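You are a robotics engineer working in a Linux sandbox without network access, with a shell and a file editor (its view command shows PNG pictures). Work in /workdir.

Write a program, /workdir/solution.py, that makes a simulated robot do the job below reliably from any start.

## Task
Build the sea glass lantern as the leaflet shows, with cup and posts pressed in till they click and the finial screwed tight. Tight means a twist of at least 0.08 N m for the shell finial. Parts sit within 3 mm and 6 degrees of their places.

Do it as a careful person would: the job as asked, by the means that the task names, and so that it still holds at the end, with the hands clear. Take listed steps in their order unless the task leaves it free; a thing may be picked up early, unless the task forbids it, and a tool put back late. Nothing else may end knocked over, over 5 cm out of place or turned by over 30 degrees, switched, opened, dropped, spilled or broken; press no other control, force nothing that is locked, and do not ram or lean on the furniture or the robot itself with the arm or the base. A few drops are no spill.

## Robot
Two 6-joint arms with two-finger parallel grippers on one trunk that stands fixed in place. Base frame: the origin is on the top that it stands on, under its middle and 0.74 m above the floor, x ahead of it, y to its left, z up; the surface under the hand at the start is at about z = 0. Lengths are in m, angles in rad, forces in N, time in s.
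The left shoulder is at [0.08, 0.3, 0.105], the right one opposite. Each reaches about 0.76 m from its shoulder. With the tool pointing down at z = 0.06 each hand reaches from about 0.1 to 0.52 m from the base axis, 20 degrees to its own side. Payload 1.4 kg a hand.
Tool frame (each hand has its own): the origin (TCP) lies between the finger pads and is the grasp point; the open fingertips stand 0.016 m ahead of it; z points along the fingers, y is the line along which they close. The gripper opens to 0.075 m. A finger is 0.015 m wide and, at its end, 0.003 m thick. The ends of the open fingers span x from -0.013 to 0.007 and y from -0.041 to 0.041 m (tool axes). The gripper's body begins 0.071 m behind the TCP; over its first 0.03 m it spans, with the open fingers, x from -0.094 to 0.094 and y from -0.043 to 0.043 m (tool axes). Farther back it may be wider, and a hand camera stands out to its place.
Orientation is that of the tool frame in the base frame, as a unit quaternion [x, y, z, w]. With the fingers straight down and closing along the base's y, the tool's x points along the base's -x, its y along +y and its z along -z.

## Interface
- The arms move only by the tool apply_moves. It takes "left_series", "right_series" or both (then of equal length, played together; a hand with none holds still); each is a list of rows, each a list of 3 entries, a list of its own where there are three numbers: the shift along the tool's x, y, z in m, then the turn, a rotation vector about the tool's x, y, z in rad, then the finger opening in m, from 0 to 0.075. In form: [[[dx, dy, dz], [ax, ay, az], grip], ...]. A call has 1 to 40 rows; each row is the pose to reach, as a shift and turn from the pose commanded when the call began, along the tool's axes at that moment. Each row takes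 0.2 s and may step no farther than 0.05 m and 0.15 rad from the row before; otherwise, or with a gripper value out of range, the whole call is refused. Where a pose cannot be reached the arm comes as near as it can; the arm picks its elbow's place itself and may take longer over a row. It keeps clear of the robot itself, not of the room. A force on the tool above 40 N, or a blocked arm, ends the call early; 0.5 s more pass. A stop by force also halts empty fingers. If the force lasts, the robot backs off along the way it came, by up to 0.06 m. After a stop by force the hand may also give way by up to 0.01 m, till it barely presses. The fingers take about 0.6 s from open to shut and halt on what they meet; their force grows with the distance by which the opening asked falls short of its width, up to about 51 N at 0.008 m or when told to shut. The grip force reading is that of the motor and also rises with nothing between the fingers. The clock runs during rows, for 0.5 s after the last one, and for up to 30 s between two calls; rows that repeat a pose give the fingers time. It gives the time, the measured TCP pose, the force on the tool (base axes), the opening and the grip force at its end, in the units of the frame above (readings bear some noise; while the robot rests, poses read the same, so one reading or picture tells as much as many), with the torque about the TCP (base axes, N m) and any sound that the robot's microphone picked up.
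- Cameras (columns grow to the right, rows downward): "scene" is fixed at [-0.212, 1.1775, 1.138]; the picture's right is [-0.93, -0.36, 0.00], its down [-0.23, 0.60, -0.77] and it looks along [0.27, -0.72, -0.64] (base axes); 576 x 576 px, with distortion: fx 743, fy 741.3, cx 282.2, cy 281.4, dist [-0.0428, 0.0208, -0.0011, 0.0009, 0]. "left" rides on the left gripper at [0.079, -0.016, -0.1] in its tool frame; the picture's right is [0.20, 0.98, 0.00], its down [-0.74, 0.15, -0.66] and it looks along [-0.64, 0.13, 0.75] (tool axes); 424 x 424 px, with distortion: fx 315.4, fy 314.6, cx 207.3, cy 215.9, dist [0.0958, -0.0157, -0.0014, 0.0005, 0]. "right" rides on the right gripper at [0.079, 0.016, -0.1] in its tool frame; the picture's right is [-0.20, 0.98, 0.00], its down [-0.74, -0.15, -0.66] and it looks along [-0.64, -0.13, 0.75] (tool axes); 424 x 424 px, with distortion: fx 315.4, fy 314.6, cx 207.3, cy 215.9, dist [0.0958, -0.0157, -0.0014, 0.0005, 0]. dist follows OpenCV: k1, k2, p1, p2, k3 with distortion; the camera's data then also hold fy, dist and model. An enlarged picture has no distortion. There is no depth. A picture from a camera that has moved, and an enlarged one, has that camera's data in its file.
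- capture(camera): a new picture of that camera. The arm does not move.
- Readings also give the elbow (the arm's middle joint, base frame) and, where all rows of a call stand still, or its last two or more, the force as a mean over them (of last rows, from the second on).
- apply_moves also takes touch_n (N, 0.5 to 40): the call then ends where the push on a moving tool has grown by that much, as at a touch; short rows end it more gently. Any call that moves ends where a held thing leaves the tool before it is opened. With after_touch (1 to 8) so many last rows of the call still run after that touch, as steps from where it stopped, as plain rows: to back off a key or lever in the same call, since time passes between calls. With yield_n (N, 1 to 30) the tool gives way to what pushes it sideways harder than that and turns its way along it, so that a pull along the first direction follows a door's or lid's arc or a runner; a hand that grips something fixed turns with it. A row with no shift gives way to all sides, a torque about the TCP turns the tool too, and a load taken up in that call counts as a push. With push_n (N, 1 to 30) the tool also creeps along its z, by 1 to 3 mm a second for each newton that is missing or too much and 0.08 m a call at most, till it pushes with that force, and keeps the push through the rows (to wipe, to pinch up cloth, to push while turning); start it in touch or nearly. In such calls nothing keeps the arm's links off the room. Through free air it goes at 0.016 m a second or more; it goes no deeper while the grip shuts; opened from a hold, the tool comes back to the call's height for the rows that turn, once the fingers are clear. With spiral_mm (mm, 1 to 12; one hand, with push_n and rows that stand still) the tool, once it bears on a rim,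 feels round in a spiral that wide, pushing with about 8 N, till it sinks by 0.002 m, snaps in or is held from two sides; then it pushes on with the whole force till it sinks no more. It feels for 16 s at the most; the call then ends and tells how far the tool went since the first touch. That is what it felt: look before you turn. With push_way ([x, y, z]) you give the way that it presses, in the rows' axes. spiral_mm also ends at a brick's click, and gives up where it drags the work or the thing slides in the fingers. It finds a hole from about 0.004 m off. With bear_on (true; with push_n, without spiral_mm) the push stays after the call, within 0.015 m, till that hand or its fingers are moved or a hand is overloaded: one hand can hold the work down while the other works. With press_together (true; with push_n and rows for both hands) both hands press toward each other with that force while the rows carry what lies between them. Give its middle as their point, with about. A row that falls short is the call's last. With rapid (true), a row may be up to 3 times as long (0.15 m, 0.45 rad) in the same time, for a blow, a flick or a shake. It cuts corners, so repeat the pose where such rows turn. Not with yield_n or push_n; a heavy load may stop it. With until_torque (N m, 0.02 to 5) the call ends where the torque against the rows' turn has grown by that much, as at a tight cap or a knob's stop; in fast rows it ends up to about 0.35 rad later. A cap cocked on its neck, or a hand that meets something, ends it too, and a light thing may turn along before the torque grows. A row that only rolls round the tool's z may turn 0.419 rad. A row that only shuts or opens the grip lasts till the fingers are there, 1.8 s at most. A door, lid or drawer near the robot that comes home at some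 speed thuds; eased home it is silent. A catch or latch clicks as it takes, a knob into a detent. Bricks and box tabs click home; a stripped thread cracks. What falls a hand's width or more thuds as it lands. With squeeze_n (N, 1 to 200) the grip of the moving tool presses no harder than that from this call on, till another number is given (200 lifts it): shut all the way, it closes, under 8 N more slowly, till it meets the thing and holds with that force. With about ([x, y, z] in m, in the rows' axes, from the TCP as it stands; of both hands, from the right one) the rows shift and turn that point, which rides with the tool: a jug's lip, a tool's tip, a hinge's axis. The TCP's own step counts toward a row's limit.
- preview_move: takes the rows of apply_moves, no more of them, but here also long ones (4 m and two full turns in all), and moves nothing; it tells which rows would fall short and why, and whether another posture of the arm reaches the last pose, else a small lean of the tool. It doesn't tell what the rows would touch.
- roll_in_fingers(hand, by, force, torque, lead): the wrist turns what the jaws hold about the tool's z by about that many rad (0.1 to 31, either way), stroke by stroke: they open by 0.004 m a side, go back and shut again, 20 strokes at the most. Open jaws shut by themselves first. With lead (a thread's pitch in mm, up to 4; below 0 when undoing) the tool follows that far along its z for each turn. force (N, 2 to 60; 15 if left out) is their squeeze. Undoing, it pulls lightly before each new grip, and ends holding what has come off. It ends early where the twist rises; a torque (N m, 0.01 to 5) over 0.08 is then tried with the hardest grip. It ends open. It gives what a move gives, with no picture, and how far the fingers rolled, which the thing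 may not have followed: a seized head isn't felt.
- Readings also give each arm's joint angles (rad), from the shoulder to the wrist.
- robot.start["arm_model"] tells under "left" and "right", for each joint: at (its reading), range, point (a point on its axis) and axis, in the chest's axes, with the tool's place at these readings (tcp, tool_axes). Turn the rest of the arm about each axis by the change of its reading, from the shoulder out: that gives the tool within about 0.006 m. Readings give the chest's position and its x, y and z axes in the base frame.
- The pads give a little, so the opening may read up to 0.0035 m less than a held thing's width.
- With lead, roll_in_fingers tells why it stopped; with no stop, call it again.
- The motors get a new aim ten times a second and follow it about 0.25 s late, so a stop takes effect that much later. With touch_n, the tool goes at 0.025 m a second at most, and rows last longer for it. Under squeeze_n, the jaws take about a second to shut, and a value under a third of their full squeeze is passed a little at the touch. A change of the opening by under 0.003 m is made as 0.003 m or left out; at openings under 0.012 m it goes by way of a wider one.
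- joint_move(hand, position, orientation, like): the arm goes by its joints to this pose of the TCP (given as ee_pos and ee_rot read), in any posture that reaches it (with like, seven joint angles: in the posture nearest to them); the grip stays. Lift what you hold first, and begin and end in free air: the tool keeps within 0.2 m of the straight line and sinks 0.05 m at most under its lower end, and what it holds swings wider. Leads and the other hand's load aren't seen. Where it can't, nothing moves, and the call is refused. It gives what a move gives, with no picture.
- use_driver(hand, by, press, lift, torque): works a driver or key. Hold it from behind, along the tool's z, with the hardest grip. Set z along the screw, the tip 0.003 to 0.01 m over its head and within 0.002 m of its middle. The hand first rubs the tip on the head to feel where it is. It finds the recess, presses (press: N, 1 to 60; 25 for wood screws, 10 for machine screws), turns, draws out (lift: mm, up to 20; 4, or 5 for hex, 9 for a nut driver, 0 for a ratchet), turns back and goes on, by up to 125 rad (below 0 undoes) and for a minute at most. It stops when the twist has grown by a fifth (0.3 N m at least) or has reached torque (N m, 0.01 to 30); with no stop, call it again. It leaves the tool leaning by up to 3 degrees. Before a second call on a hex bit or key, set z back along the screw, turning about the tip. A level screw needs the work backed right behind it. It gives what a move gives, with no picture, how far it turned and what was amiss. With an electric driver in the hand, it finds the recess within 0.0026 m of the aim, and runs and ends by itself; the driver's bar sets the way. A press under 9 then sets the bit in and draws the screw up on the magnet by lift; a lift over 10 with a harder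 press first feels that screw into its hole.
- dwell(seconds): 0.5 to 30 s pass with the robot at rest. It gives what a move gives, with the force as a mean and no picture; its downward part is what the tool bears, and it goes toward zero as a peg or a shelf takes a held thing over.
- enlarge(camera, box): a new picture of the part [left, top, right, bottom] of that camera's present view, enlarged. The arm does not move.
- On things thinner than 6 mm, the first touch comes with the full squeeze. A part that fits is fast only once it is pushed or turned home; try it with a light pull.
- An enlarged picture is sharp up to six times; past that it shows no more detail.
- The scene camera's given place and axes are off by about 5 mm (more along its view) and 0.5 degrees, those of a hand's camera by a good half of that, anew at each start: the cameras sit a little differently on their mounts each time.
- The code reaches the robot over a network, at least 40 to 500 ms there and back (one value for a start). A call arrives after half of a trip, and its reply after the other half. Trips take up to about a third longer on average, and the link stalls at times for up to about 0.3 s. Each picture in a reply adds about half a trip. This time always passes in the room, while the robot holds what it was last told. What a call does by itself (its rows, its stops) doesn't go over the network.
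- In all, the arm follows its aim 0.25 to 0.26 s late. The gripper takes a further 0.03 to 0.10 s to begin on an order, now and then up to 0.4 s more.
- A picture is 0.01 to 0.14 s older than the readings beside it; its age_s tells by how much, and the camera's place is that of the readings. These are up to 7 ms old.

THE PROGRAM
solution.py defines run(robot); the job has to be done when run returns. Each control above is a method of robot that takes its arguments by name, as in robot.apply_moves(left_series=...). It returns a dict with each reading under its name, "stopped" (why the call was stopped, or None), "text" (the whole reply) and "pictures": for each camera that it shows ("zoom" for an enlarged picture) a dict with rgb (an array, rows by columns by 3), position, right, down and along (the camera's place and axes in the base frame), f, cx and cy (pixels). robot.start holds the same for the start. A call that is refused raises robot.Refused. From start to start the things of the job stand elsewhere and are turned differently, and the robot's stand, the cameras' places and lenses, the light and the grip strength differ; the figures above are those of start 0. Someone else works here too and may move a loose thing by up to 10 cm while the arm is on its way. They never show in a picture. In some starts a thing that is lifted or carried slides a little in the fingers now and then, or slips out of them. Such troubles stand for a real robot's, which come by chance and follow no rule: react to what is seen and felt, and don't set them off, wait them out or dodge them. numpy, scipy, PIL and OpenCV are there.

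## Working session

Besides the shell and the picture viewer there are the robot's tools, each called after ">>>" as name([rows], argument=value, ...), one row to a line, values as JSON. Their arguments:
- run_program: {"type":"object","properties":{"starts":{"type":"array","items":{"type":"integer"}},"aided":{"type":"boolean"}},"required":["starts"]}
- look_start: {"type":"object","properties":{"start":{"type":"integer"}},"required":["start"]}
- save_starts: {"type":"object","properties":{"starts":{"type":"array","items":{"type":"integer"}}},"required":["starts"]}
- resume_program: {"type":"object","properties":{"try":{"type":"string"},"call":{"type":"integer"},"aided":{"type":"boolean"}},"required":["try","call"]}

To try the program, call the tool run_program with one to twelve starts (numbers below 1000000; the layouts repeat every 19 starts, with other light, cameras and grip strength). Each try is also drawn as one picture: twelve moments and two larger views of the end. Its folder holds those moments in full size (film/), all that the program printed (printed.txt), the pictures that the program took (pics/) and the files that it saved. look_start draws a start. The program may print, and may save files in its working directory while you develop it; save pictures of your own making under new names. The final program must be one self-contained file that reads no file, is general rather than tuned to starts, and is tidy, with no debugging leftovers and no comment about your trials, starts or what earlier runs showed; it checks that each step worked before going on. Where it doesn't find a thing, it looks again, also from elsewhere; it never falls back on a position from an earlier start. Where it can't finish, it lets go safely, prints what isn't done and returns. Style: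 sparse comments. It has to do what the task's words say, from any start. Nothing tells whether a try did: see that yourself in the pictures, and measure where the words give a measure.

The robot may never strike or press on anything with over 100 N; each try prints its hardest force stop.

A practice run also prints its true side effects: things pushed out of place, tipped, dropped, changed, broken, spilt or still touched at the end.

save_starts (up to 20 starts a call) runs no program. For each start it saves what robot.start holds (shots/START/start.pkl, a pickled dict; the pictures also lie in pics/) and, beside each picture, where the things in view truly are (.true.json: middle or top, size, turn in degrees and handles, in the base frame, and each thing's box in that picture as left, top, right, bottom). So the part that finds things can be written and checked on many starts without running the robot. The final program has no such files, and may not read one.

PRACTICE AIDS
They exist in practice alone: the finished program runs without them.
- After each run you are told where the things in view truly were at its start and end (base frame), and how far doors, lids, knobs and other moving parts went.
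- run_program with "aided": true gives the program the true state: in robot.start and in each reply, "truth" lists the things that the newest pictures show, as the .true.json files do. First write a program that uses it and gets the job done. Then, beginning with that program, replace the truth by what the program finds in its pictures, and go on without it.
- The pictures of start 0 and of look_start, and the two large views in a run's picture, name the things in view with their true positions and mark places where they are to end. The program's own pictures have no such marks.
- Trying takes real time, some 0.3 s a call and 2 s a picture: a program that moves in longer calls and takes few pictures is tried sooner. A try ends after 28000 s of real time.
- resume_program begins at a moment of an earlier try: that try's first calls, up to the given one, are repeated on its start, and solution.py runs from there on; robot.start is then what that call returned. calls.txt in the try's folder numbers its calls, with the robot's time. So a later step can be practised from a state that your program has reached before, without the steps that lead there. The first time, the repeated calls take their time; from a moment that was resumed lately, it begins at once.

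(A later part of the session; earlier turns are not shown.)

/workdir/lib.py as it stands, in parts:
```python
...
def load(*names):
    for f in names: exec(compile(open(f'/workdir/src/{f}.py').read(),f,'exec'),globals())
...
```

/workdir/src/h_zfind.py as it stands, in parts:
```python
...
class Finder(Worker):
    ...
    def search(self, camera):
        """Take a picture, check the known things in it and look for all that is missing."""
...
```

View /workdir/pics/v.png

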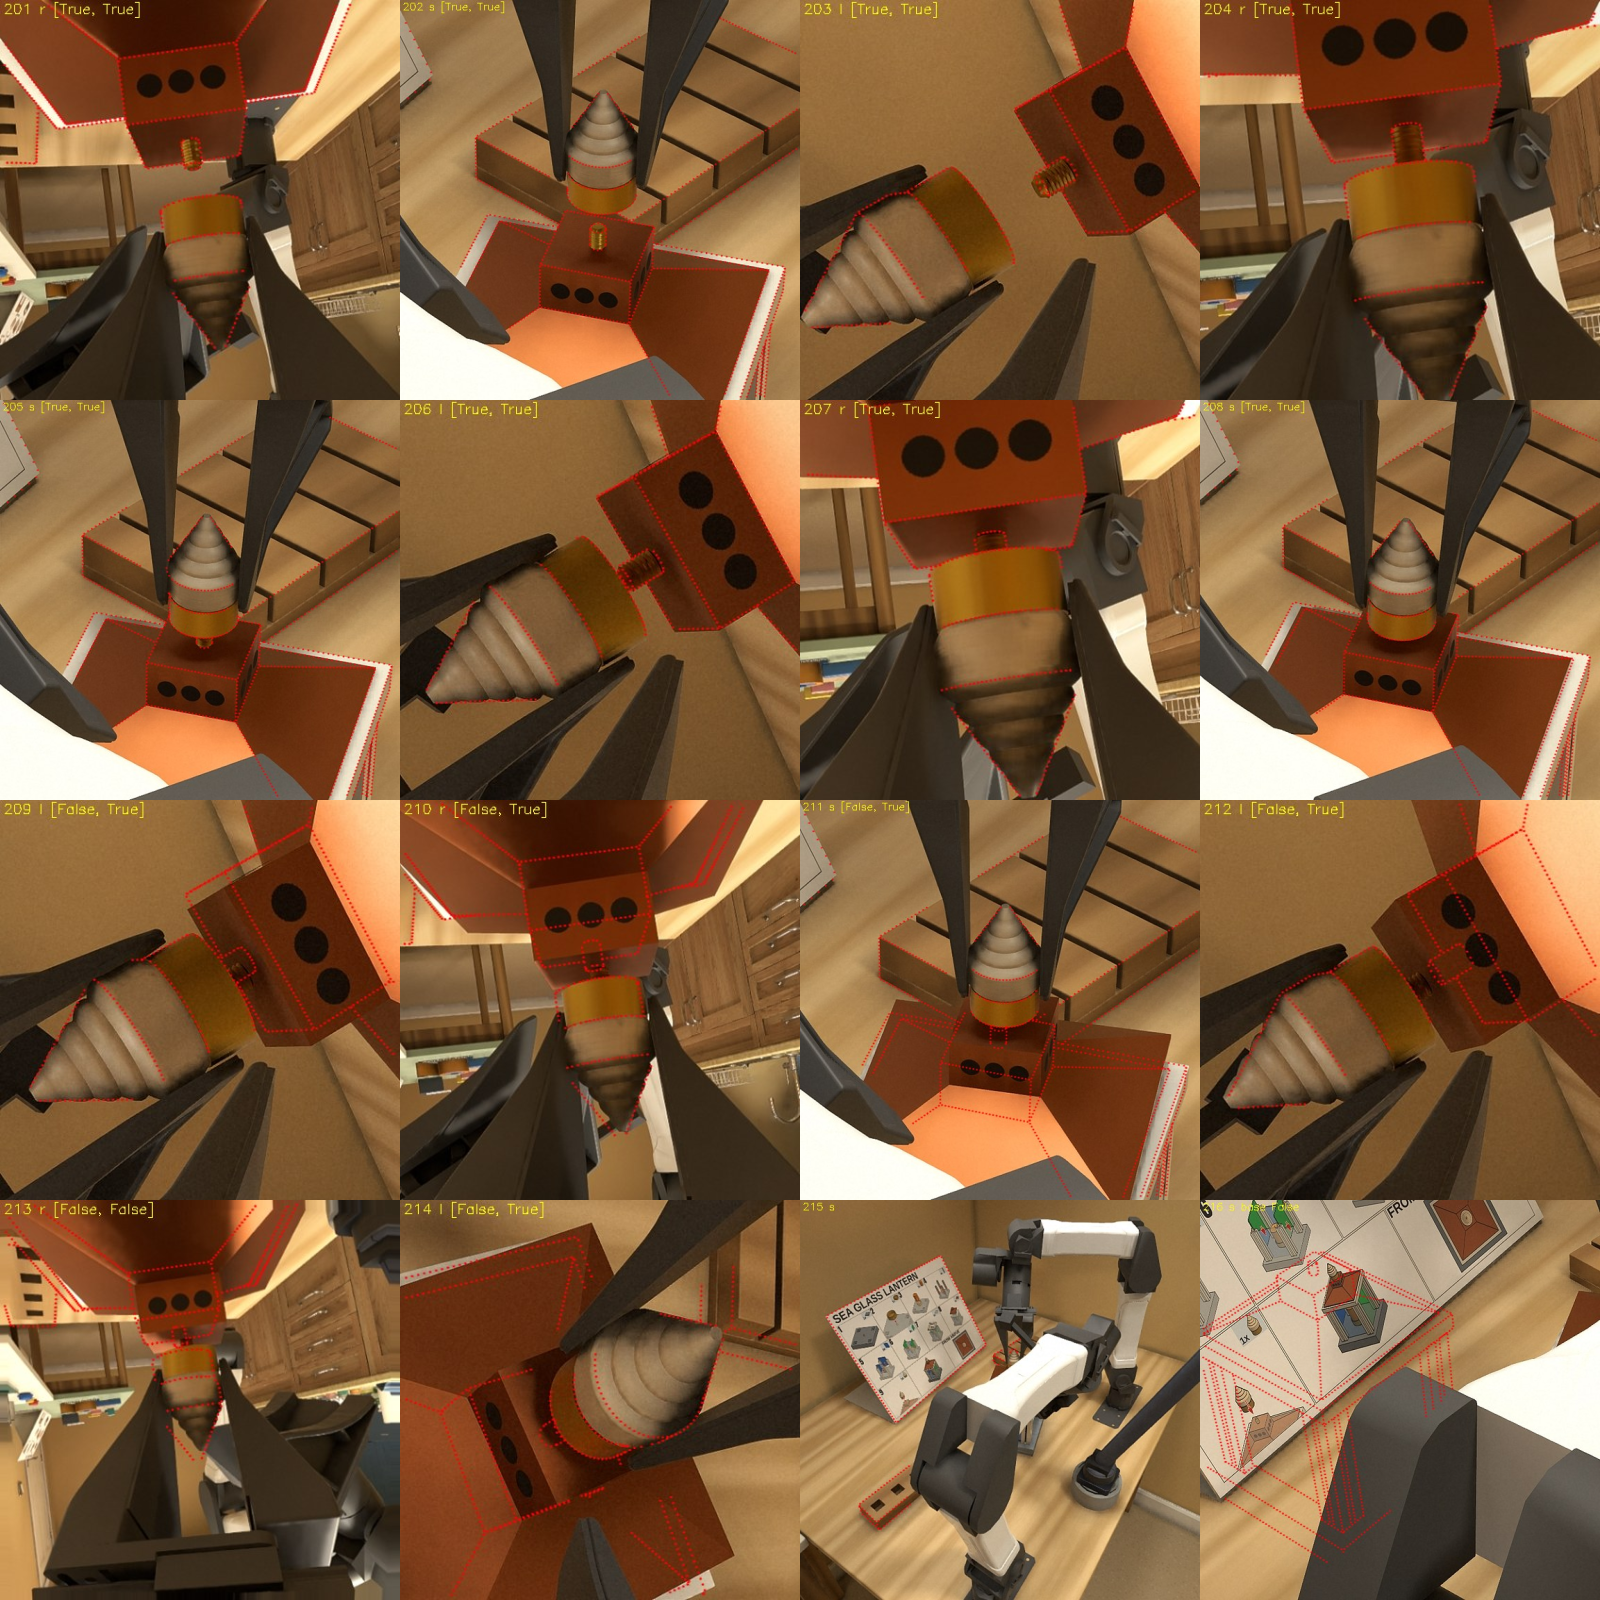

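```bash
cd /workdir && cat src/c_world.py
```

```text
# ---------------------------------------------------------------- the robot's own body

# Sections of a finger: z, back edge x, inner face y, outer face y.
FINGER_SECTIONS = np.array([(0.016, -0.006, 0.0, 0.003), (-0.005, -0.023, 0.0005, 0.007), (-0.038, -0.05, 0.002, 0.018),
                            (-0.058, -0.094, 0.003, 0.024)])
FINGER_FRONT = 0.007


def finger_shape():
    levels = [list(itertools.product((back, FINGER_FRONT), (inner, outer), (z,))) for z, back, inner, outer in FINGER_SECTIONS]
    return Shape([Solid(*levels[:3]), Solid(*levels[2:])])


def finger_balls():
    balls = []
    for z in (0.0143, 0.009, 0.003, -0.004, -0.012, -0.022, -0.034, -0.046, -0.056):
        back, inner, outer = (np.interp(-z, -FINGER_SECTIONS[:, 0], FINGER_SECTIONS[:, k]) for k in (1, 2, 3))
        r = (outer - inner) / 2
        for x in np.linspace(back + r, FINGER_FRONT - r, int((FINGER_FRONT - back) / (1.6 * r + 0.004)) + 2):
            balls.append((x, inner + r, z, r))
    return np.array(balls)


def rod(start, end, radius, count):
    return np.c_[np.linspace(start, end, count), np.full(count, radius)]


FINGER, FINGER_BALLS = finger_shape(), finger_balls()
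PALM = Shape([box((-0.094, 0.009), (-0.07, 0.07), (-0.085, -0.056))])
LINK_BALLS = {
    1: np.vstack([rod((0, 0, 0), (0, 0, 0.2), 0.045, 5), rod((0, 0, 0.264), (0, 0, 0.264), 0.056, 1)]),
    2: np.vstack([rod((0.04, 0, 0.05), (0.245, 0, 0.06), 0.044, 6)]),
    3: np.vstack([rod((0.045, 0, -0.074), (0.075, 0, -0.074), 0.041, 2), rod((0.04, 0, -0.025), (0.04, 0, -0.025), 0.042, 1)]),
    5: np.vstack([rod((-0.044, 0, -0.105), (-0.044, 0, -0.17), 0.035, 3), rod((-0.005, 0, -0.122), (0.06, 0, -0.122), 0.017, 4),
                  rod((-0.08, 0, -0.097), (-0.08, 0, -0.097), 0.02, 1)]
                 + [rod((-0.083, y, -0.074), (-0.004, y, -0.074), 0.016, 5) for y in (-0.031, 0, 0.031)])}
POLE = np.vstack([rod((0, 0, 0.0), (0, 0, 0.075), 0.062, 3), rod((0, 0, 0.085), (-0.22, 0, 0.62), 0.035, 16)])
UPPER_ARM_BALLS = len(LINK_BALLS[1])


# The controller will not let these balls on the right hand touch these rounded boxes (middle, half size, rounding).
GUARD_FINGER = np.array([(5, 3, 9, 17), (-15, 2, 1, 20), (1, 7, -31, 24), (-39, 4, -36, 29), (-76, 10, -62, 33), (-3, 14, -61, 28)]) / 1000
GUARD_PALM = np.array([(-76, 20, -77, 36), (-76, -20, -77, 36), (-12, 24, -75, 34), (-12, -24, -75, 34), (-42, 0, -115, 46),
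                       (-48, 0, -173, 46), (84, 20, -110, 29), (77, 16, -130, 21), (31, 11, -118, 21)]) / 1000
GUARD_UPPER_ARM = (((-0.002, 0, 0.018), (0, 0, 0.02), 0.033), ((0.005, 0, 0.12), (0.009, 0.007, 0.1), 0.007))
GUARD_FOOT = ((0, 0, 0.016), (0.011, 0.08, 0.029), 0.015)


def guard_balls(hand, gap):
    finger = GUARD_FINGER + (0, gap / 2, 0, 0)
    return np.vstack([finger, finger * (1, -1, 1, 1), GUARD_PALM * (1, 1 if hand == 'right' else -1, 1, 1)])


def box_distance(points, middle, half, rounding):
    beyond = np.abs(points - middle) - half
    return np.linalg.norm(np.maximum(beyond, 0), axis=-1) + np.minimum(beyond.max(-1), 0) - rounding


def guard_distance(hand, readings, balls):
    frames = AS_READ[hand].links(readings)
    points = apply(frames[5], balls[:, :3])
    gaps = [box_distance(apply(inverse(frames[1]), points), *part) for part in GUARD_UPPER_ARM]
    gaps += [box_distance(points - foot, *GUARD_FOOT) for foot in FOOT.values()]
    return (np.min(gaps, 0) - balls[:, 3]).min(1)


def arm_balls(arm, q, gap):
    """Middles and radii of balls that fill the arm, from the shoulder to the fingertips."""
    frames = arm.links(q)
    camera = (0.085, -0.017 if arm.hand == 'left' else 0.017, -0.107, 0.027)
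    finger = FINGER_BALLS + (0, gap / 2, 0, 0)
    groups = dict(LINK_BALLS)
    groups[5] = np.vstack([groups[5], camera, finger, finger * (1, -1, 1, 1)])
    return (np.concatenate([apply(frames[k], balls[:, :3]) for k, balls in groups.items()], -2),
            np.concatenate([balls[:, 3] for balls in groups.values()]))


# ---------------------------------------------------------------- what is known of the world

DEGREE = math.pi / 180
PLAY = np.array([0.0025, 0, 0, 0, 0, 0.0007])
# The errors of an arm: joint offsets, stray errors that change with posture, sag for each N m, and the place of its foot.
ARM_ERRORS = np.array([np.zeros(6), np.zeros(6), [0, 0.0012, 0.0017, 0.0052, 0.01, 0.005], [0, 0, 0, 0, -0.012, 0]])
ARM_SPREAD = np.array([[0.008, 0.008, 0.009, 0.048, 0.028, 0.04], [0.0022, 0.0022, 0.0026, 0.0034, 0.0034, 0.0034],
                       [0, 0.0003, 0.0003, 0.002, 0.003, 0.003], [0.025, 0.015, 0.01, 0.004, 0.006, 0]])
ARM_TERMS = {'left': np.arange(24).reshape(4, 6), 'right': np.arange(24, 48).reshape(4, 6)}
BODY_COUNT = 20
FRONT_WALL = 0.72
TABLE_SIZE = (0.78, 0.98)
IN_RACK = np.array([0.0003, 0.0003, 0.0002, 0.0035, 0.0035, 0.005])


def spread(shift, height, tilt, yaw):
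    return np.array([shift, shift, height, tilt * DEGREE, tilt * DEGREE, yaw * DEGREE])


def twists(point, axes):
    return np.block([[axes, np.cross(point, axes.T).T], [np.zeros((3, 3)), axes]])


class Body:
    """A camera or a thing. Its pose is held relative to its parent: the table (None), a hand or another body."""

    def __init__(self, kind, slot):
        self.kind, self.slot, self.shape = kind, slot, SHAPES.get(kind)
        self.parent, self.anchor = None, None
        self.checked, self.seated, self.blueness, self.grasps, self.lost_at = False, False, 0.0, [], None

    def __str__(self):
        return self.kind

    @property
    def root(self):
        return self.parent if isinstance(self.parent, Body) else self


class World:
    """One Kalman filter over the errors of both arms, the mounts of the cameras and the poses of all things."""

    def __init__(self, start):
        size = 48 + 6 * BODY_COUNT
        self.x, self.P, self.bodies = np.zeros(size), np.zeros((size, size)), []
        self.q = {hand: joint_reading(start, hand) for hand in HANDS}
        self.gap = {hand: start[hand + '_finger_gap'] for hand in HANDS}
        self.wall = -0.47
        self.play = {hand: np.zeros(6) for hand in HANDS}
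        self.cameras = {camera: self.add('camera') for camera in HANDS + ('scene',)}
        self.put(self.cameras['scene'], camera_pose(start['pictures']['scene']), spread(0.006, 0.015, 0.5, 0.5))
        for hand, terms in ARM_TERMS.items():
            self.x[terms], self.P[terms, terms] = ARM_ERRORS, ARM_SPREAD ** 2
            tool = AS_READ[hand].forward(self.q[hand])
            self.put(self.cameras[hand], inverse(tool) @ camera_pose(start['pictures'][hand]), spread(0.002, 0.004, 0.3, 0.3), hand)
            # The readings are truest in the resting posture.
            self.x, self.P = self.corrected(self.x, self.P, self.slopes(hand, tool[:3, 3]), tool[:3, 3] - self.pose(hand)[:3, 3],
                                            np.full(3, 0.002 ** -2))
        self.kit = [self.add(kind) for kind in KIT]
        for rack, (kind, places) in RACKS.items():
            for place in places:
                self.kit.append(self.add(kind))
                self.put(self.kit[-1], place, IN_RACK, self.all(rack)[0])

    def add(self, kind):
        first = 48 + 6 * len(self.bodies)
        self.bodies.append(Body(kind, slice(first, first + 6)))
        return self.bodies[-1]

    def all(self, kind):
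        return [body for body in self.kit if body.kind == kind]

    def things(self):
        return [body for body in self.kit if body.root.anchor is not None]

    def missing(self):
        return [body for body in self.kit if body.anchor is None]

    def unchecked(self):
        return [body for body in self.things() if body.parent is None and not body.checked]

    def children(self, parent):
        return [body for body in self.kit if body.parent == parent]

    def family(self, body):
        return [body] + self.children(body)

    def put(self, body, local, sigmas, parent=None, about=None):
        """Set a pose in the parent's frame afresh; the sigmas hold along the body's own axes, or those of about."""
        body.parent, body.anchor = parent, local.copy()
        self.x[body.slot], self.P[body.slot], self.P[:, body.slot] = 0, 0, 0
        self.doubt(body, sigmas, about)

    def forget(self, body):
        body.parent, body.anchor, body.checked, body.seated = None, None, False, False

    def lose(self, body):
        body.lost_at = apply(self.pose(body), body.shape.middle) * (1, 1, 0)
        self.forget(body)

    def doubt(self, body, sigmas, about=None):
        local = self.local(body)
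        about = local if about is None else about
        A = np.zeros((6, 6))
        A[:3, :3] = A[3:, 3:] = about[:3, :3]
        A[:3, 3:] = np.cross(about[:3, :3].T, local[:3, 3] - about[:3, 3]).T
        self.P[body.slot, body.slot] += (A * sigmas ** 2) @ A.T

    def local(self, body):
        return nudged(body.anchor, self.x[body.slot])

    def height(self, body):
        return max([body.shape.corners[:, 2].max()] + [apply(self.local(child), child.shape.corners)[:, 2].max() for child in self.children(body)])

    def on_table(self, points):
        x, y = FRONT_WALL - points[..., 0], points[..., 1] - self.wall
        return (x > 0) & (x < TABLE_SIZE[0]) & (y > -0.1) & (y < TABLE_SIZE[1])

    def arm(self, hand):
        return Arm(hand, self.x[ARM_TERMS[hand][3]], self.x[ARM_TERMS[hand][0]])

    def joint_errors(self, hand, q):
        offsets, stray, sag, _ = self.x[ARM_TERMS[hand]]
        return offsets + stray + sag * gravity_load(q)

    def joints(self, hand):
        """The joint angles as they truly are."""
        return self.q[hand] + self.joint_errors(hand, self.q[hand]) + self.play[hand]

    def note_joints(self, hand, q, by_way_of=()):
        """Take new readings. The farther the arm has gone, the less is still known of its stray errors."""
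        for step in np.diff([self.q[hand], *by_way_of, q], axis=0):
            self.play[hand] = np.clip(self.play[hand] - step, -PLAY, PLAY)
        moved = np.abs(q - self.q[hand])
        keep = math.exp(-np.linalg.norm(moved) / 0.7) * (1 - 0.2 * np.minimum(moved / 0.01, 1))
        terms = ARM_TERMS[hand][1]
        self.x[terms] *= keep
        self.P[terms] *= keep[:, None]
        self.P[:, terms] *= keep
        self.P[terms, terms] += (1 - keep ** 2) * ARM_SPREAD[1] ** 2
        self.q[hand] = q

    def pose(self, node):
        if node is None:
            return np.eye(4)
        return self.arm(node).forward(self.joints(node)) if node in HANDS else self.pose(node.parent) @ self.local(node)

    def motion(self, node):
        """The pose of a hand or body, and its twist about the origin for a change in each term of the state."""
        G = np.zeros((6, len(self.x)))
        if node is None:
            return np.eye(4), G
        if node in HANDS:
            arm, q = self.arm(node), self.joints(node)
            J = arm.jacobian(q, np.zeros(3))
            G[:, ARM_TERMS[node].ravel()] = np.c_[J, J, J * gravity_load(q), twists(arm.foot[:3, 3], np.eye(3))]
            return arm.forward(q), G
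        above, G = self.motion(node.parent)
        T = above @ self.local(node)
        G[:, node.slot] = twists(T[:3, 3], above[:3, :3])
        return T, G

    def slopes(self, node, point):
        """How a point that rides on a hand or body moves with each term of the state."""
        G = self.motion(node)[1]
        return G[:3] + np.cross(G[3:].T, point).T

    def doubt_between(self, a, b, point):
        """The largest level doubt of where a point of a lies on b, and its direction."""
        J = (self.slopes(a, point) - self.slopes(b, point))[:2]
        values, vectors = np.linalg.eigh(J @ self.P @ J.T)
        return math.sqrt(values[1]), np.r_[vectors[:, 1], 0]

    def corrected(self, x0, P, slopes, misses, weights):
        """One step of the iterated update from the prior x0, P; gives the new state and its covariance."""
        used = np.flatnonzero(slopes.any(0))
        J = slopes[:, used]
        H = J.T @ (J * weights[:, None])
        gain = np.linalg.solve(np.eye(len(used)) + P[np.ix_(used, used)] @ H, P[used]).T
        x = x0 + gain @ (J.T @ (weights * misses) + H @ (self.x - x0)[used])
        P = P - gain @ H @ P[used]
        return x, (P + P.T) / 2

    def balls(self, hand):
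        return np.column_stack(arm_balls(self.arm(hand), self.joints(hand), self.gap[hand]))

    def hidden(self, points, camera, eye, but=(), hands=HANDS):
        """Which points the robot, or things other than those named, hide from a camera at eye."""
        hidden = np.zeros(len(points), bool)
        covers = [(body.shape, self.pose(body), -0.0002) for body in self.things() if body not in but]
        balls = [POLE]
        for hand in hands:
            tool = self.pose(hand)
            for side in (1, -1):
                finger = tool @ pose((0, side * self.gap[hand] / 2, 0), np.diag([1.0, side, 1.0]))
                covers.append((FINGER, finger, 0.0015))
            if hand == camera:
                covers.append((PALM, tool, 0.0))
            else:
                balls.append(self.balls(hand)[:-2 * len(FINGER_BALLS)])
        for shape, T, grow in covers:
            back = inverse(T)
            hidden |= shape.hides(apply(back, points), apply(back, eye), grow)
        balls = np.vstack(balls)
        return hidden | passes_near(points[:, None], eye, balls[:, :3], balls[:, 3]).any(1)
```

```bash
cd /workdir && cat src/d_see.py
```

```text
# ---------------------------------------------------------------- pictures

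BINS = 8
EDGE_CONTRAST = 0.3


def camera_pose(data):
    u, _, v = np.linalg.svd(np.array([data['right'], data['down'], data['along']], float).T)
    return pose(data['position'], u @ v)


def edge_worth(gradient):
    return gradient ** 2 / (gradient ** 2 + EDGE_CONTRAST ** 2)


class Picture:
    """A picture without distortion."""

    def __init__(self, camera, data):
        self.camera, self.f, self.centre = camera, data['f'], np.array([data['cx'], data['cy']])
        self.rgb = np.asarray(data['rgb'])
        self.size = np.array(self.rgb.shape[1::-1])
        if 'dist' in data:
            K = np.array([[self.f, 0, data['cx']], [0, data['fy'], data['cy']], [0, 0, 1]])
            even = np.array([K[0], [0, self.f, data['cy']], K[2]])
            maps = cv2.initUndistortRectifyMap(K, np.asarray(data['dist'], float), None, even, tuple(self.size), cv2.CV_32FC1)
            self.rgb = cv2.remap(self.rgb, *maps, cv2.INTER_CUBIC, borderMode=cv2.BORDER_REPLICATE)
        self.tone = cv2.GaussianBlur(np.sqrt(self.rgb.astype(np.float32) + 4), (0, 0), 0.7)
        self.maps = {}

    def pixels(self, eye, points):
        seen = apply(inverse(eye), points)
        return seen[..., :2] / np.maximum(seen[..., 2:], 1e-3) * self.f + self.centre

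    def rays(self, eye, pixels):
        pixels = np.atleast_2d(pixels)
        return np.c_[(pixels - self.centre) / self.f, np.ones(len(pixels))] @ eye[:3, :3].T

    def shows(self, pixels, border=4):
        return ((pixels > border) & (pixels < self.size - 1 - border)).all(-1)

    def edges_across(self, pixels, normals, reach, count=4):
        """Offsets and worth of the strongest edges on the lines through the pixels."""
        steps = np.arange(-reach - 1, reach + 2)[:, None]
        profile = 0
        for side in (-1.5, 0, 1.5):
            at = (pixels[:, None] + steps * normals[:, None] + side * (normals[:, ::-1] * (1, -1))[:, None]).astype(np.float32)
            profile = profile + cv2.remap(self.tone, at, None, cv2.INTER_LINEAR, borderMode=cv2.BORDER_REPLICATE) / 3
        gradient = np.linalg.norm(profile[:, 2:] - profile[:, :-2], axis=2) / 2
        a, b, c = gradient[:, :-2], gradient[:, 1:-1], gradient[:, 2:]
        peaks = np.where((b > a) & (b >= c), b, 0)
        offsets = np.arange(1 - reach, reach) + np.clip(0.5 * (a - c) / np.minimum(a - 2 * b + c, -1e-6), -0.5, 0.5)
        best = np.argsort(-peaks, 1)[:, :count]
        return np.take_along_axis(offsets, best, 1), edge_worth(np.take_along_axis(peaks, best, 1))

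    def edge_maps(self, cell):
        """For each direction, how clearly an edge runs near each cell of the shrunken picture."""
        if cell not in self.maps:
            tone = cv2.resize(self.tone, None, fx=1 / cell, fy=1 / cell, interpolation=cv2.INTER_AREA)
            gx, gy = cv2.Sobel(tone, -1, 1, 0, scale=1 / 8), cv2.Sobel(tone, -1, 0, 1, scale=1 / 8)
            xx, xy, yy = (gx * gx).sum(2), (gx * gy).sum(2), (gy * gy).sum(2)
            maps = []
            for a in np.arange(BINS) * math.pi / BINS:
                across = xx * math.cos(a) ** 2 + xy * math.sin(2 * a) + yy * math.sin(a) ** 2
                worth = across / (across + EDGE_CONTRAST ** 2) * (across > 0.8 * (xx + yy))
                maps.append(cv2.GaussianBlur(worth.astype(np.float32), (0, 0), 1.0))
            self.maps[cell] = np.minimum(np.array(maps) * 1.3, 1)
        return self.maps[cell]

    def shift_scores(self, outlines, cell, window):
        """For each outline (pixels, normals), how well it lies on edges at every shift within the window."""
        n = int(window / cell) + 1
        maps = np.pad((self.edge_maps(cell) * 255).astype(np.uint8), ((0, 0), (2 * n + 1,) * 2, (2 * n + 1,) * 2), constant_values=25)
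        patches = np.lib.stride_tricks.sliding_window_view(maps, (2 * n + 1, 2 * n + 1), (1, 2))
        scores = []
        for pixels, normals in outlines:
            at = np.clip(np.round((pixels + 0.5) / cell - 0.5).astype(int) + n + 1, 0, np.array(patches.shape[2:0:-1]) - 1)
            direction = np.round(np.arctan2(normals[:, 1], normals[:, 0]) / math.pi * BINS).astype(int) % BINS
            scores.append(patches[direction, at[:, 1], at[:, 0]].sum(0, dtype=np.float32) / (255 * max(len(at), 20)))
        return np.array(scores), np.stack(np.meshgrid(*[np.arange(-n, n + 1) * cell] * 2), -1)


def outline(picture, eye, shape, T, gap, border=4):
    """Points on the edges of a shape that face the camera, in its own frame, with their pixels and normals."""
    local_eye = apply(inverse(T), eye[:3, 3])
    edges = shape.edges_from(local_eye)
    edges = edges[(apply(inverse(eye) @ T, edges)[..., 2] > 0.02).all(1)]
    ends = picture.pixels(eye, apply(T, edges))
    lengths = np.linalg.norm(ends[:, 1] - ends[:, 0], axis=1)
    points, edge = along_edges(edges, lengths, gap)
    pixels = picture.pixels(eye, apply(T, points))
    keep = picture.shows(pixels, border) & ((np.arange(len(edge)) * 0.618034) % 1 < lengths[edge] / gap)
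    keep[keep] = ~shape.hides(points[keep], local_eye)
    return points[keep], pixels[keep], (unit(ends[:, 1] - ends[:, 0])[:, ::-1] * (-1, 1))[edge[keep]]


class Sight:
    """The edges of some bodies, as a picture should show them."""

    def __init__(self, world, picture, bodies, gap, border=4, covers=True):
        self.world, self.picture, self.bodies = world, picture, bodies
        eye = world.pose(world.cameras[picture.camera])
        poses = [world.pose(body) for body in bodies]
        parts = [outline(picture, eye, body.shape, T, gap, border) for body, T in zip(bodies, poses)]
        owner = np.concatenate([np.full(len(part[0]), k) for k, part in enumerate(parts)])
        points, pixels, normals = (np.vstack(column) for column in zip(*parts))
        placed = np.vstack([apply(T, part[0]) for T, part in zip(poses, parts)])
        seen = ~world.hidden(placed, picture.camera, eye[:3, 3], bodies) if covers else np.ones(len(placed), bool)
        for k, (body, T) in enumerate(zip(bodies, poses)):
            rest = seen & (owner != k)
            seen[rest] = ~body.shape.hides(apply(inverse(T), placed[rest]), apply(inverse(T), eye[:3, 3]))
        self.owner, self.points, self.pixels, self.normals = owner[seen], points[seen], pixels[seen], normals[seen]
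        self.scale = picture.f / np.linalg.norm(placed[seen] - eye[:3, 3], axis=1)

    def __len__(self):
        return len(self.points)

    def project(self):
        """Where the points lie for the present state, and how they move with each of its terms."""
        eye, eye_motion = self.world.motion(self.world.cameras[self.picture.camera])
        pixels, slopes = np.zeros((len(self), 2)), np.zeros((len(self), 2, len(self.world.x)))
        for k in np.unique(self.owner):
            T, motion = self.world.motion(self.bodies[k])
            mine = self.owner == k
            points = apply(T, self.points[mine])
            seen = apply(inverse(eye), points)
            flat = seen[:, :2] / seen[:, 2:]
            pull = (eye[:3, :2].T - flat[..., None] * eye[:3, 2]) * self.picture.f / seen[:, 2, None, None]
            pixels[mine] = flat * self.picture.f + self.picture.centre
            slopes[mine] = np.concatenate([pull, np.cross(points[:, None], pull)], 2) @ (motion - eye_motion)
        return pixels, slopes


def align(world, picture, bodies):
    """Search as widely as the state is in doubt, and move it to where the bodies' edges meet the picture's."""
    P = world.P
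    for _ in range(3):
        sight = Sight(world, picture, bodies, 8, -10)
        if len(sight) < 12:
            return
        some = np.unique(np.linspace(0, len(sight) - 1, 220).astype(int))
        pixels, slopes = (a[some] for a in sight.project())
        used = np.flatnonzero(slopes.any((0, 1)))
        values, vectors = np.linalg.eigh(P[np.ix_(used, used)])
        moves = slopes[..., used] @ (vectors * np.sqrt(np.maximum(values, 0)))
        mean = moves.mean(0)
        shift_doubt = mean @ mean.T + np.eye(2) * 4
        window = min(3.2 * math.sqrt(shift_doubt.diagonal().max()) + 2, 160)
        modes, sizes, _ = np.linalg.svd((moves - mean).reshape(2 * len(some), -1), full_matrices=False)
        modes, sizes = (modes * sizes).T[:4].reshape(-1, len(some), 2), sizes[:4] / math.sqrt(len(some))
        for cell in (1, 1.5, 2, 3, 4):
            halves = np.round(sizes / cell * 1.0).astype(int)
            if np.prod(2 * halves + 1) * (window / cell) ** 2 < 45000:
                break
        halves = np.minimum(halves, (4, 2, 1, 0)[:len(halves)])
        grid = np.array(list(itertools.product(*[np.arange(-h, h + 1) * 2.4 / (h + 0.5) for h in halves])))
        guesses = pixels + np.tensordot(grid, modes, 1)
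        scores, shifts = picture.shift_scores([(guess, sight.normals[some]) for guess in guesses], cell, window)
        scores -= 0.004 * ((grid ** 2).sum(1)[:, None, None] + (shifts @ np.linalg.inv(shift_doubt) * shifts).sum(2))
        k, row, column = np.unravel_index(scores.argmax(), scores.shape)
        weights = np.full(2 * len(some), 2.0 / len(some) / cell ** 2)
        x0 = world.x
        for _ in range(2):
            world.x, narrowed = world.corrected(x0, P, slopes.reshape(len(weights), -1), (guesses[k] + shifts[row, column] - pixels).ravel(), weights)
            pixels, slopes = (a[some] for a in sight.project())
        P = narrowed
        if cell < 2:
            return


def fit(world, picture, bodies, x0):
    """Lay the bodies' edges on the picture's. Gives the new covariance, and each body's share of edges met and count."""
    for reach, blur in ((7, 2.5), (4, 1.3), (3, 0.8)):
        sight = Sight(world, picture, bodies, 5)
        if len(sight) < 12:
            return world.P, np.zeros(len(bodies)), np.zeros(len(bodies))
        offsets, worth = picture.edges_across(sight.pixels, sight.normals, reach)
        for _ in range(3):
            pixels, slopes = sight.project()
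            misses = offsets - ((pixels - sight.pixels) * sight.normals).sum(1)[:, None]
            odds = worth * np.exp(-misses ** 2 / (2 * (blur ** 2 + (0.0001 * sight.scale[:, None]) ** 2)))
            odds /= odds.sum(1, keepdims=True) + 0.1
            met = odds.sum(1)
            totals = np.bincount(sight.owner, met, len(bodies))
            weights = met * np.minimum(1, 20 / (totals + 1e-9))[sight.owner] / (0.6 ** 2 + (0.00012 * sight.scale) ** 2)
            world.x, P = world.corrected(x0, world.P, np.einsum('nij,ni->nj', slopes, sight.normals),
                                         (odds * misses).sum(1) / (met + 1e-9), weights)
    counts = np.bincount(sight.owner, minlength=len(bodies))
    return P, np.bincount(sight.owner, met > 0.5, len(bodies)) / np.maximum(counts, 1), counts


def observe(world, picture, bodies, least=0.7, fewest=25, each=0.0):
    """Update the world from a picture. True if the bodies were seen, False if they should have been, else None."""
    x0 = world.x
    if len(Sight(world, picture, bodies, 5)) < fewest:
        return None
    align(world, picture, bodies)
    P, shares, counts = fit(world, picture, bodies, x0)
    doubt = np.sqrt(world.P.diagonal()) + 1e-9
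    surprise = (world.x - x0) / doubt @ np.linalg.solve(world.P / np.outer(doubt, doubt) + 1e-9 * np.eye(len(x0)), (world.x - x0) / doubt)
    world.last = (bodies[0].kind, shares @ counts / max(counts.sum(), 1), counts.sum(), surprise)  # DEBUG
    if counts.sum() >= 0.8 * fewest and shares @ counts > least * counts.sum() and (shares[counts > 25] >= each).all() and surprise < 60:
        world.P = P
        return True
    world.x = x0
    return False
```

```bash
cd /workdir && python3 - <<'E'
import pickle, re, numpy as np
C=pickle.load(open('runs/028_start62/calls.pkl','rb'))
last=None
for k,c in enumerate(C):
    if 860<c['clock']<1010:
        m=re.search(r'left.joint.*?\[(.*?)\]',c['text'])
        s=m.group(1) if m else None
        p=re.search(r'left_ee_pos.*?\[(.*?)\]',c['text'])
        f=re.search(r'left_force.*?\[(.*?)\]',c['text'])
        if s!=last: print(k,c['clock'],c['hand'],s,p and p.group(1), f and f.group(1))
        last=s
print(C[-60]['text'])
E
```

```text
353 860.7 right 0.475, -0.272, 0.0, 1.988, 0.822, 0.7, 0.23 0.2333, 0.0608, 0.216 0.2, 0.9, 1.0
355 869.0 right 0.475, -0.272, 0.0, 1.99, 0.822, 0.7, 0.23 0.2329, 0.0609, 0.2157 0.0, 0.7, 0.9
356 871.4 right 0.475, -0.271, 0.0, 1.99, 0.822, 0.7, 0.23 0.2329, 0.0609, 0.2156 -0.3, 0.1, 0.2
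361 884.1 right 0.475, -0.271, 0.0, 1.991, 0.822, 0.7, 0.23 0.2327, 0.0606, 0.215 -0.2, 0.8, 0.8
366 898.1 right 0.476, -0.271, 0.0, 1.991, 0.822, 0.698, 0.23 0.2325, 0.0605, 0.2147 0.4, 0.8, 0.8
370 906.5 right 0.476, -0.271, 0.0, 1.993, 0.822, 0.698, 0.23 0.2324, 0.0605, 0.2145 -0.8, 0.7, 0.8
371 911.5 right 0.476, -0.271, 0.0, 1.993, 0.82, 0.698, 0.23 0.2323, 0.0606, 0.2145 -0.2, 0.5, 0.6
372 914.9 right 0.476, -0.269, 0.0, 1.993, 0.82, 0.698, 0.23 0.2323, 0.0606, 0.2145 0.0, 0.8, 0.5
375 921.8 right 0.476, -0.269, 0.0, 1.993, 0.82, 0.698, 0.232 0.2323, 0.0606, 0.2144 -0.1, 0.8, 0.8
381 938.0 left 1.592, -0.243, 0.0, 1.899, 1.031, 2.285, -1.845 0.1945, 0.0052, 0.2507 1.9, 0.5, -1.0
382 946.3 right 1.593, -0.243, 0.0, 1.899, 1.031, 2.285, -1.845 0.1943, 0.005, 0.2511 0.4, 0.9, -1.2
383 948.2 left 1.686, -0.387, 0.0, 1.719, 1.262, 2.114, -1.648 0.1543, 0.0398, 0.3025 2.1, 0.2, -2.3
384 953.4 left 1.272, -0.398, 0.0, 1.696, 1.417, 1.716, -1.304 0.1888, 0.1062, 0.2555 -1.3, 0.1, -2.3
385 958.8 left 1.325, -0.061, 0.0, 1.618, 1.23, 2.152, -1.721 0.2617, 0.0211, 0.2567 -0.3, 3.3, -2.3
386 967.7 left -0.017, -0.607, 0.0, 1.745, 1.218, 1.527, 0.005 0.2654, 0.2959, 0.278 0.0, -0.9, 2.1
387 972.0 right -0.017, -0.607, 0.0, 1.747, 1.218, 1.527, 0.005 0.2654, 0.296, 0.2778 1.3, -1.9, 2.5
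388 976.5 right -0.017, -0.607, 0.0, 1.747, 1.218, 1.527, 0.007 0.2654, 0.2961, 0.2776 -0.3, -1.3, 1.8
389 980.8 left 0.74, -0.346, 0.0, 1.742, 0.993, 0.897, 1.806 0.1814, 0.0032, 0.3329 0.6, 1.7, 1.1
390 984.7 left 0.634, -0.234, 0.0, 1.899, 0.702, 1.136, 1.854 0.2878, -0.0018, 0.2597 1.9, -2.0, 3.5
391 988.9 left -0.023, -0.091, 0.0, 1.51, 1.19, 1.351, 1.827 0.4155, 0.2304, 0.2746 -3.0, -0.9, -5.0
392 993.5 left -0.007, -0.607, 0.0, 1.745, 1.216, 1.529, 0.014 0.2656, 0.294, 0.2782 0.9, 0.7, 1.3
394 1003.0 right -0.007, -0.607, 0.0, 1.747, 1.218, 1.529, 0.014 0.2654, 0.294, 0.2777 0.3, 0.8, 2.2
395 1009.0 left 1.285, 0.33, 0.0, 1.206, 0.785, 1.353, -1.705 0.2165, -0.2084, 0.2599 -2.5, 6.7, -5.6
clock: 1087.7
left_ee_pos: [0.2638, 0.2962, 0.2771]
left_ee_rot: [-0.004, 0.925, -0.017, 0.381]
left_force: [0.4, 0.6, 1.9]
left_ft_torque: [-0.06, 0.03, 0.02]
left_finger_gap: 0.042
left_grasp_force: 0.0
left_joint angles: [-0.012, -0.609, 0.0, 1.747, 1.223, 1.534, 0.012]
left_elbow: [-0.071, 0.2977, 0.322]
right_ee_pos: [0.2547, -0.3008, 0.2685]
right_ee_rot: [-0.018, 0.934, -0.002, 0.358]
right_force: [1.0, 1.1, -1.1]
right_ft_torque: [0.0, -0.01, -0.03]
right_finger_gap: 0.0261
right_grasp_force: 21.4
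right_joint angles: [-0.009, -0.613, 0.0, 1.758, 1.264, 1.557, -0.042]
right_elbow: [-0.0721, -0.299, 0.3208]
left joints allow a turn about the tool's z of: [2.269, -2.269]
chest position: [0.0, 0.0001, 0.1051]
chest axes: [[1.0, 0.0, 0.0], [0.0, 1.0, 0.0], [0.0, 0.0, 1.0]]
```

```bash
cd /workdir && cat lib.py | head -80; cat t_ck.py; ls runs/028_start59/*.pkl
```

```text
import pickle,sys,time,glob,os,re
def load(*names):
    for f in names: exec(compile(open(f'/workdir/src/{f}.py').read(),f,'exec'),globals())
load(*[os.path.basename(f)[:-3] for f in sorted(glob.glob('/workdir/src/[a-m]_*.py'))])
np.set_printoptions(precision=4,suppress=True,linewidth=170)
from mont import mont
KIND={'lantern base':'base','corner post':'post','sea glass pane':'pane','top frame':'frame','lantern roof':'roof','candle cup':'cup','votive candle':'candle','shell finial':'finial','post block':'post block','pane block':'pane block'}
def true_pose(t):
    if t['name']=='shell finial' and t['tilt']>45: return pose(t['centre'],axis_turn(2,np.radians(t['yaw']+270))@axis_turn(0,np.pi/2))@pose((0,0,-.022))
    return flat_pose(*t['centre'][:2],t['foot_top_z'][0],np.radians(t['yaw']))
def draw(world,pic,bodies=None,color=(0,0,255),text=''):
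    im=pic.rgb[...,::-1].copy()
    for x in Sight(world,pic,bodies or world.things(),4).pixels: cv2.circle(im,(int(round(x[0]*16)),int(round(x[1]*16))),10,color,-1,cv2.LINE_AA,4)
    cv2.putText(im,text,(3,14),0,0.5,(0,255,255),1)
    return im
def truth_world(s):
    import json
    st=pickle.load(open(f'/workdir/shots/{s}/start.pkl','rb')); w=World(st); seen=set()
    for c in ('scene','left','right'):
        for t in json.load(open(f'/workdir/shots/{s}/pics/000_{c}.true.json'))['things']:
            kind=KIND.get(t['name'])
            if kind in(None,'post','pane') or kind in seen: continue
            seen.add(kind); b=w.add(kind); w.put(b,true_pose(t),spread(.001,.0002,.1,1))
            if kind in RACKS:
                for L in RACKS[kind][1]: w.put(w.add(RACKS[kind][0]),L,spread(.0003,.0002,.2,.3),b)
    w.put(w.add('leaflet'),flat_pose(0.61,-0.045),spread(.05,0,0,10))
    for h in HANDS: w.q[h]=home(h)
    w.wall=-0.55
    return w
def of(w,kind): return [b for b in w.things() if b.kind==kind]
def run_pictures(run):
    """Yields (number, camera, data, readings {hand:(q,gap)}) for the pictures of a run."""
    import json
    run=glob.glob('/workdir/runs/'+run)[0]
    C=pickle.load(open(run+'/calls.pkl','rb')); fs=sorted(glob.glob(run+'/pics/*.json'))
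    fs=[f for f in fs if not os.path.basename(f).startswith('000') and 'true' not in f]
    k=-1; n=0; state={}
    for l in open(run+'/calls.txt'):
        l=l.split()
        if l[3]=='apply_moves': k+=1; state[C[k]['hand']]=(C[k]['q'],C[k]['gap'])
        elif l[3] in('capture','enlarge'):
            d=json.load(open(fs[n])); d['rgb']=cv2.imread(fs[n][:-4]+'png')[...,::-1].copy(); n+=1
            cam='scene' if d['position'][2]>0.7 else min(state,key=lambda h:np.linalg.norm(apply(AS_READ[h].forward(state[h][0]),(0.079,0,-0.1))-d['position']))
            yield n-1,cam,d,dict(state)
def checkpoint_of(run,name):
    g=globals()
    if 'restore' not in g:
        exec(open('/workdir/src/y_trace.py').read().replace("open('log.txt', 'w', buffering=1)","sys.stdout").replace('np.set_printoptions','dict'),g)
    return restore(glob.glob('/workdir/runs/'+run)[0]+f'/ck_{name}.pkl',None)
LAYOUT={}
def layout(s):
    """kind -> true pose at the start of layout s%19, from all truth on file."""
    import json
    s%=19
    if s not in LAYOUT:
        ts=[t for c in ('scene','left','right') for t in json.load(open(f'/workdir/shots/{s}/pics/000_{c}.true.json'))['things']]
        for f in glob.glob(f'/workdir/runs/018_start{s+19}/survey.pkl'): ts+=[t for p in pickle.load(open(f,'rb'))['pics'] for t in p['truth'] or []]
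        L={}
        for t in ts:
            kind=KIND.get(t['name'],'leaflet' if t['name']=='lantern leaflet' else None)
            if kind and kind not in L and kind not in('post','pane'): L[kind]=true_pose(t) if kind!='leaflet' else flat_pose(*t['centre'][:2],0,np.radians(t['yaw']+90))
        LAYOUT[s]=L
    return LAYOUT[s]
def fill(w,s,sig=None):
    for kind,T in layout(s).items():
        w.put(w.all(kind)[0],T,spread(.0007,.0002,.1,.5) if sig is None else sig,about=flat_pose(*T[:3,3]))
def start_of(run):
    import json
    run=glob.glob('/workdir/runs/'+run)[0]; s=int(run.split('start')[-1])
    return pickle.load(open(f'/workdir/shots/{s}/start.pkl','rb')) if s<19 else pickle.load(open(run+'/survey.pkl','rb'))['start']
HAND_BALLS = UPPER_ARM_BALLS + len(LINK_BALLS[2]) + len(LINK_BALLS[3])
exec(open('lib.py').read())
for run in sys.argv[1:]:
    name=sorted(glob.glob(f'runs/{run}/ck_trouble*'),key=lambda f:int(re.findall(r'\d+',f)[-1]))
    for n in name:
        k=checkpoint_of(run,os.path.basename(n)[3:-4]); w=k.world
        if k.unplaced()[0].kind=='finial' and k.known('finial'): break
    f=k.known('finial')[0]; goals=w.pose(k.known('roof')[0])@k.free_seats(f); t=time.time()
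    print(run,w.pose(f)[:3,3],w.x[ARM_TERMS['right'][0]],w.x[ARM_TERMS['left'][0]]); f.grasps=[]
    g=plan_grasp(w,f,goals); print(g and (g.hand,g.postures[1]))
    def take(b,g):
        print('     take',g.hand,g.postures[1].round(2),g.skew,Room(w,g.hand,0.042,[f],()).clearance(g.postures))
        k.rig.travel=lambda h,q:(print('   aside',h,q),w.q.__setitem__(h,q))
        k.make_way(g.hand,g.postures); print(Room(w,g.hand,0.042,[f]).clearance(g.postures))
    k.take=take; k.set_down=lambda b,r:None
    if not g: k.relay(f,goals)
    print('%.1f'%(time.time()-t))
runs/028_start59/calls.pkl
runs/028_start59/ck_end.pkl
runs/028_start59/ck_left10.pkl
runs/028_start59/ck_left11.pkl
runs/028_start59/ck_left12.pkl
runs/028_start59/ck_left2.pkl
runs/028_start59/ck_left3.pkl
runs/028_start59/ck_left4.pkl
runs/028_start59/ck_left5.pkl
runs/028_start59/ck_left6.pkl
runs/028_start59/ck_left7.pkl
runs/028_start59/ck_left8.pkl
runs/028_start59/ck_left9.pkl
runs/028_start59/ck_survey.pkl
runs/028_start59/ck_trouble369.pkl
```

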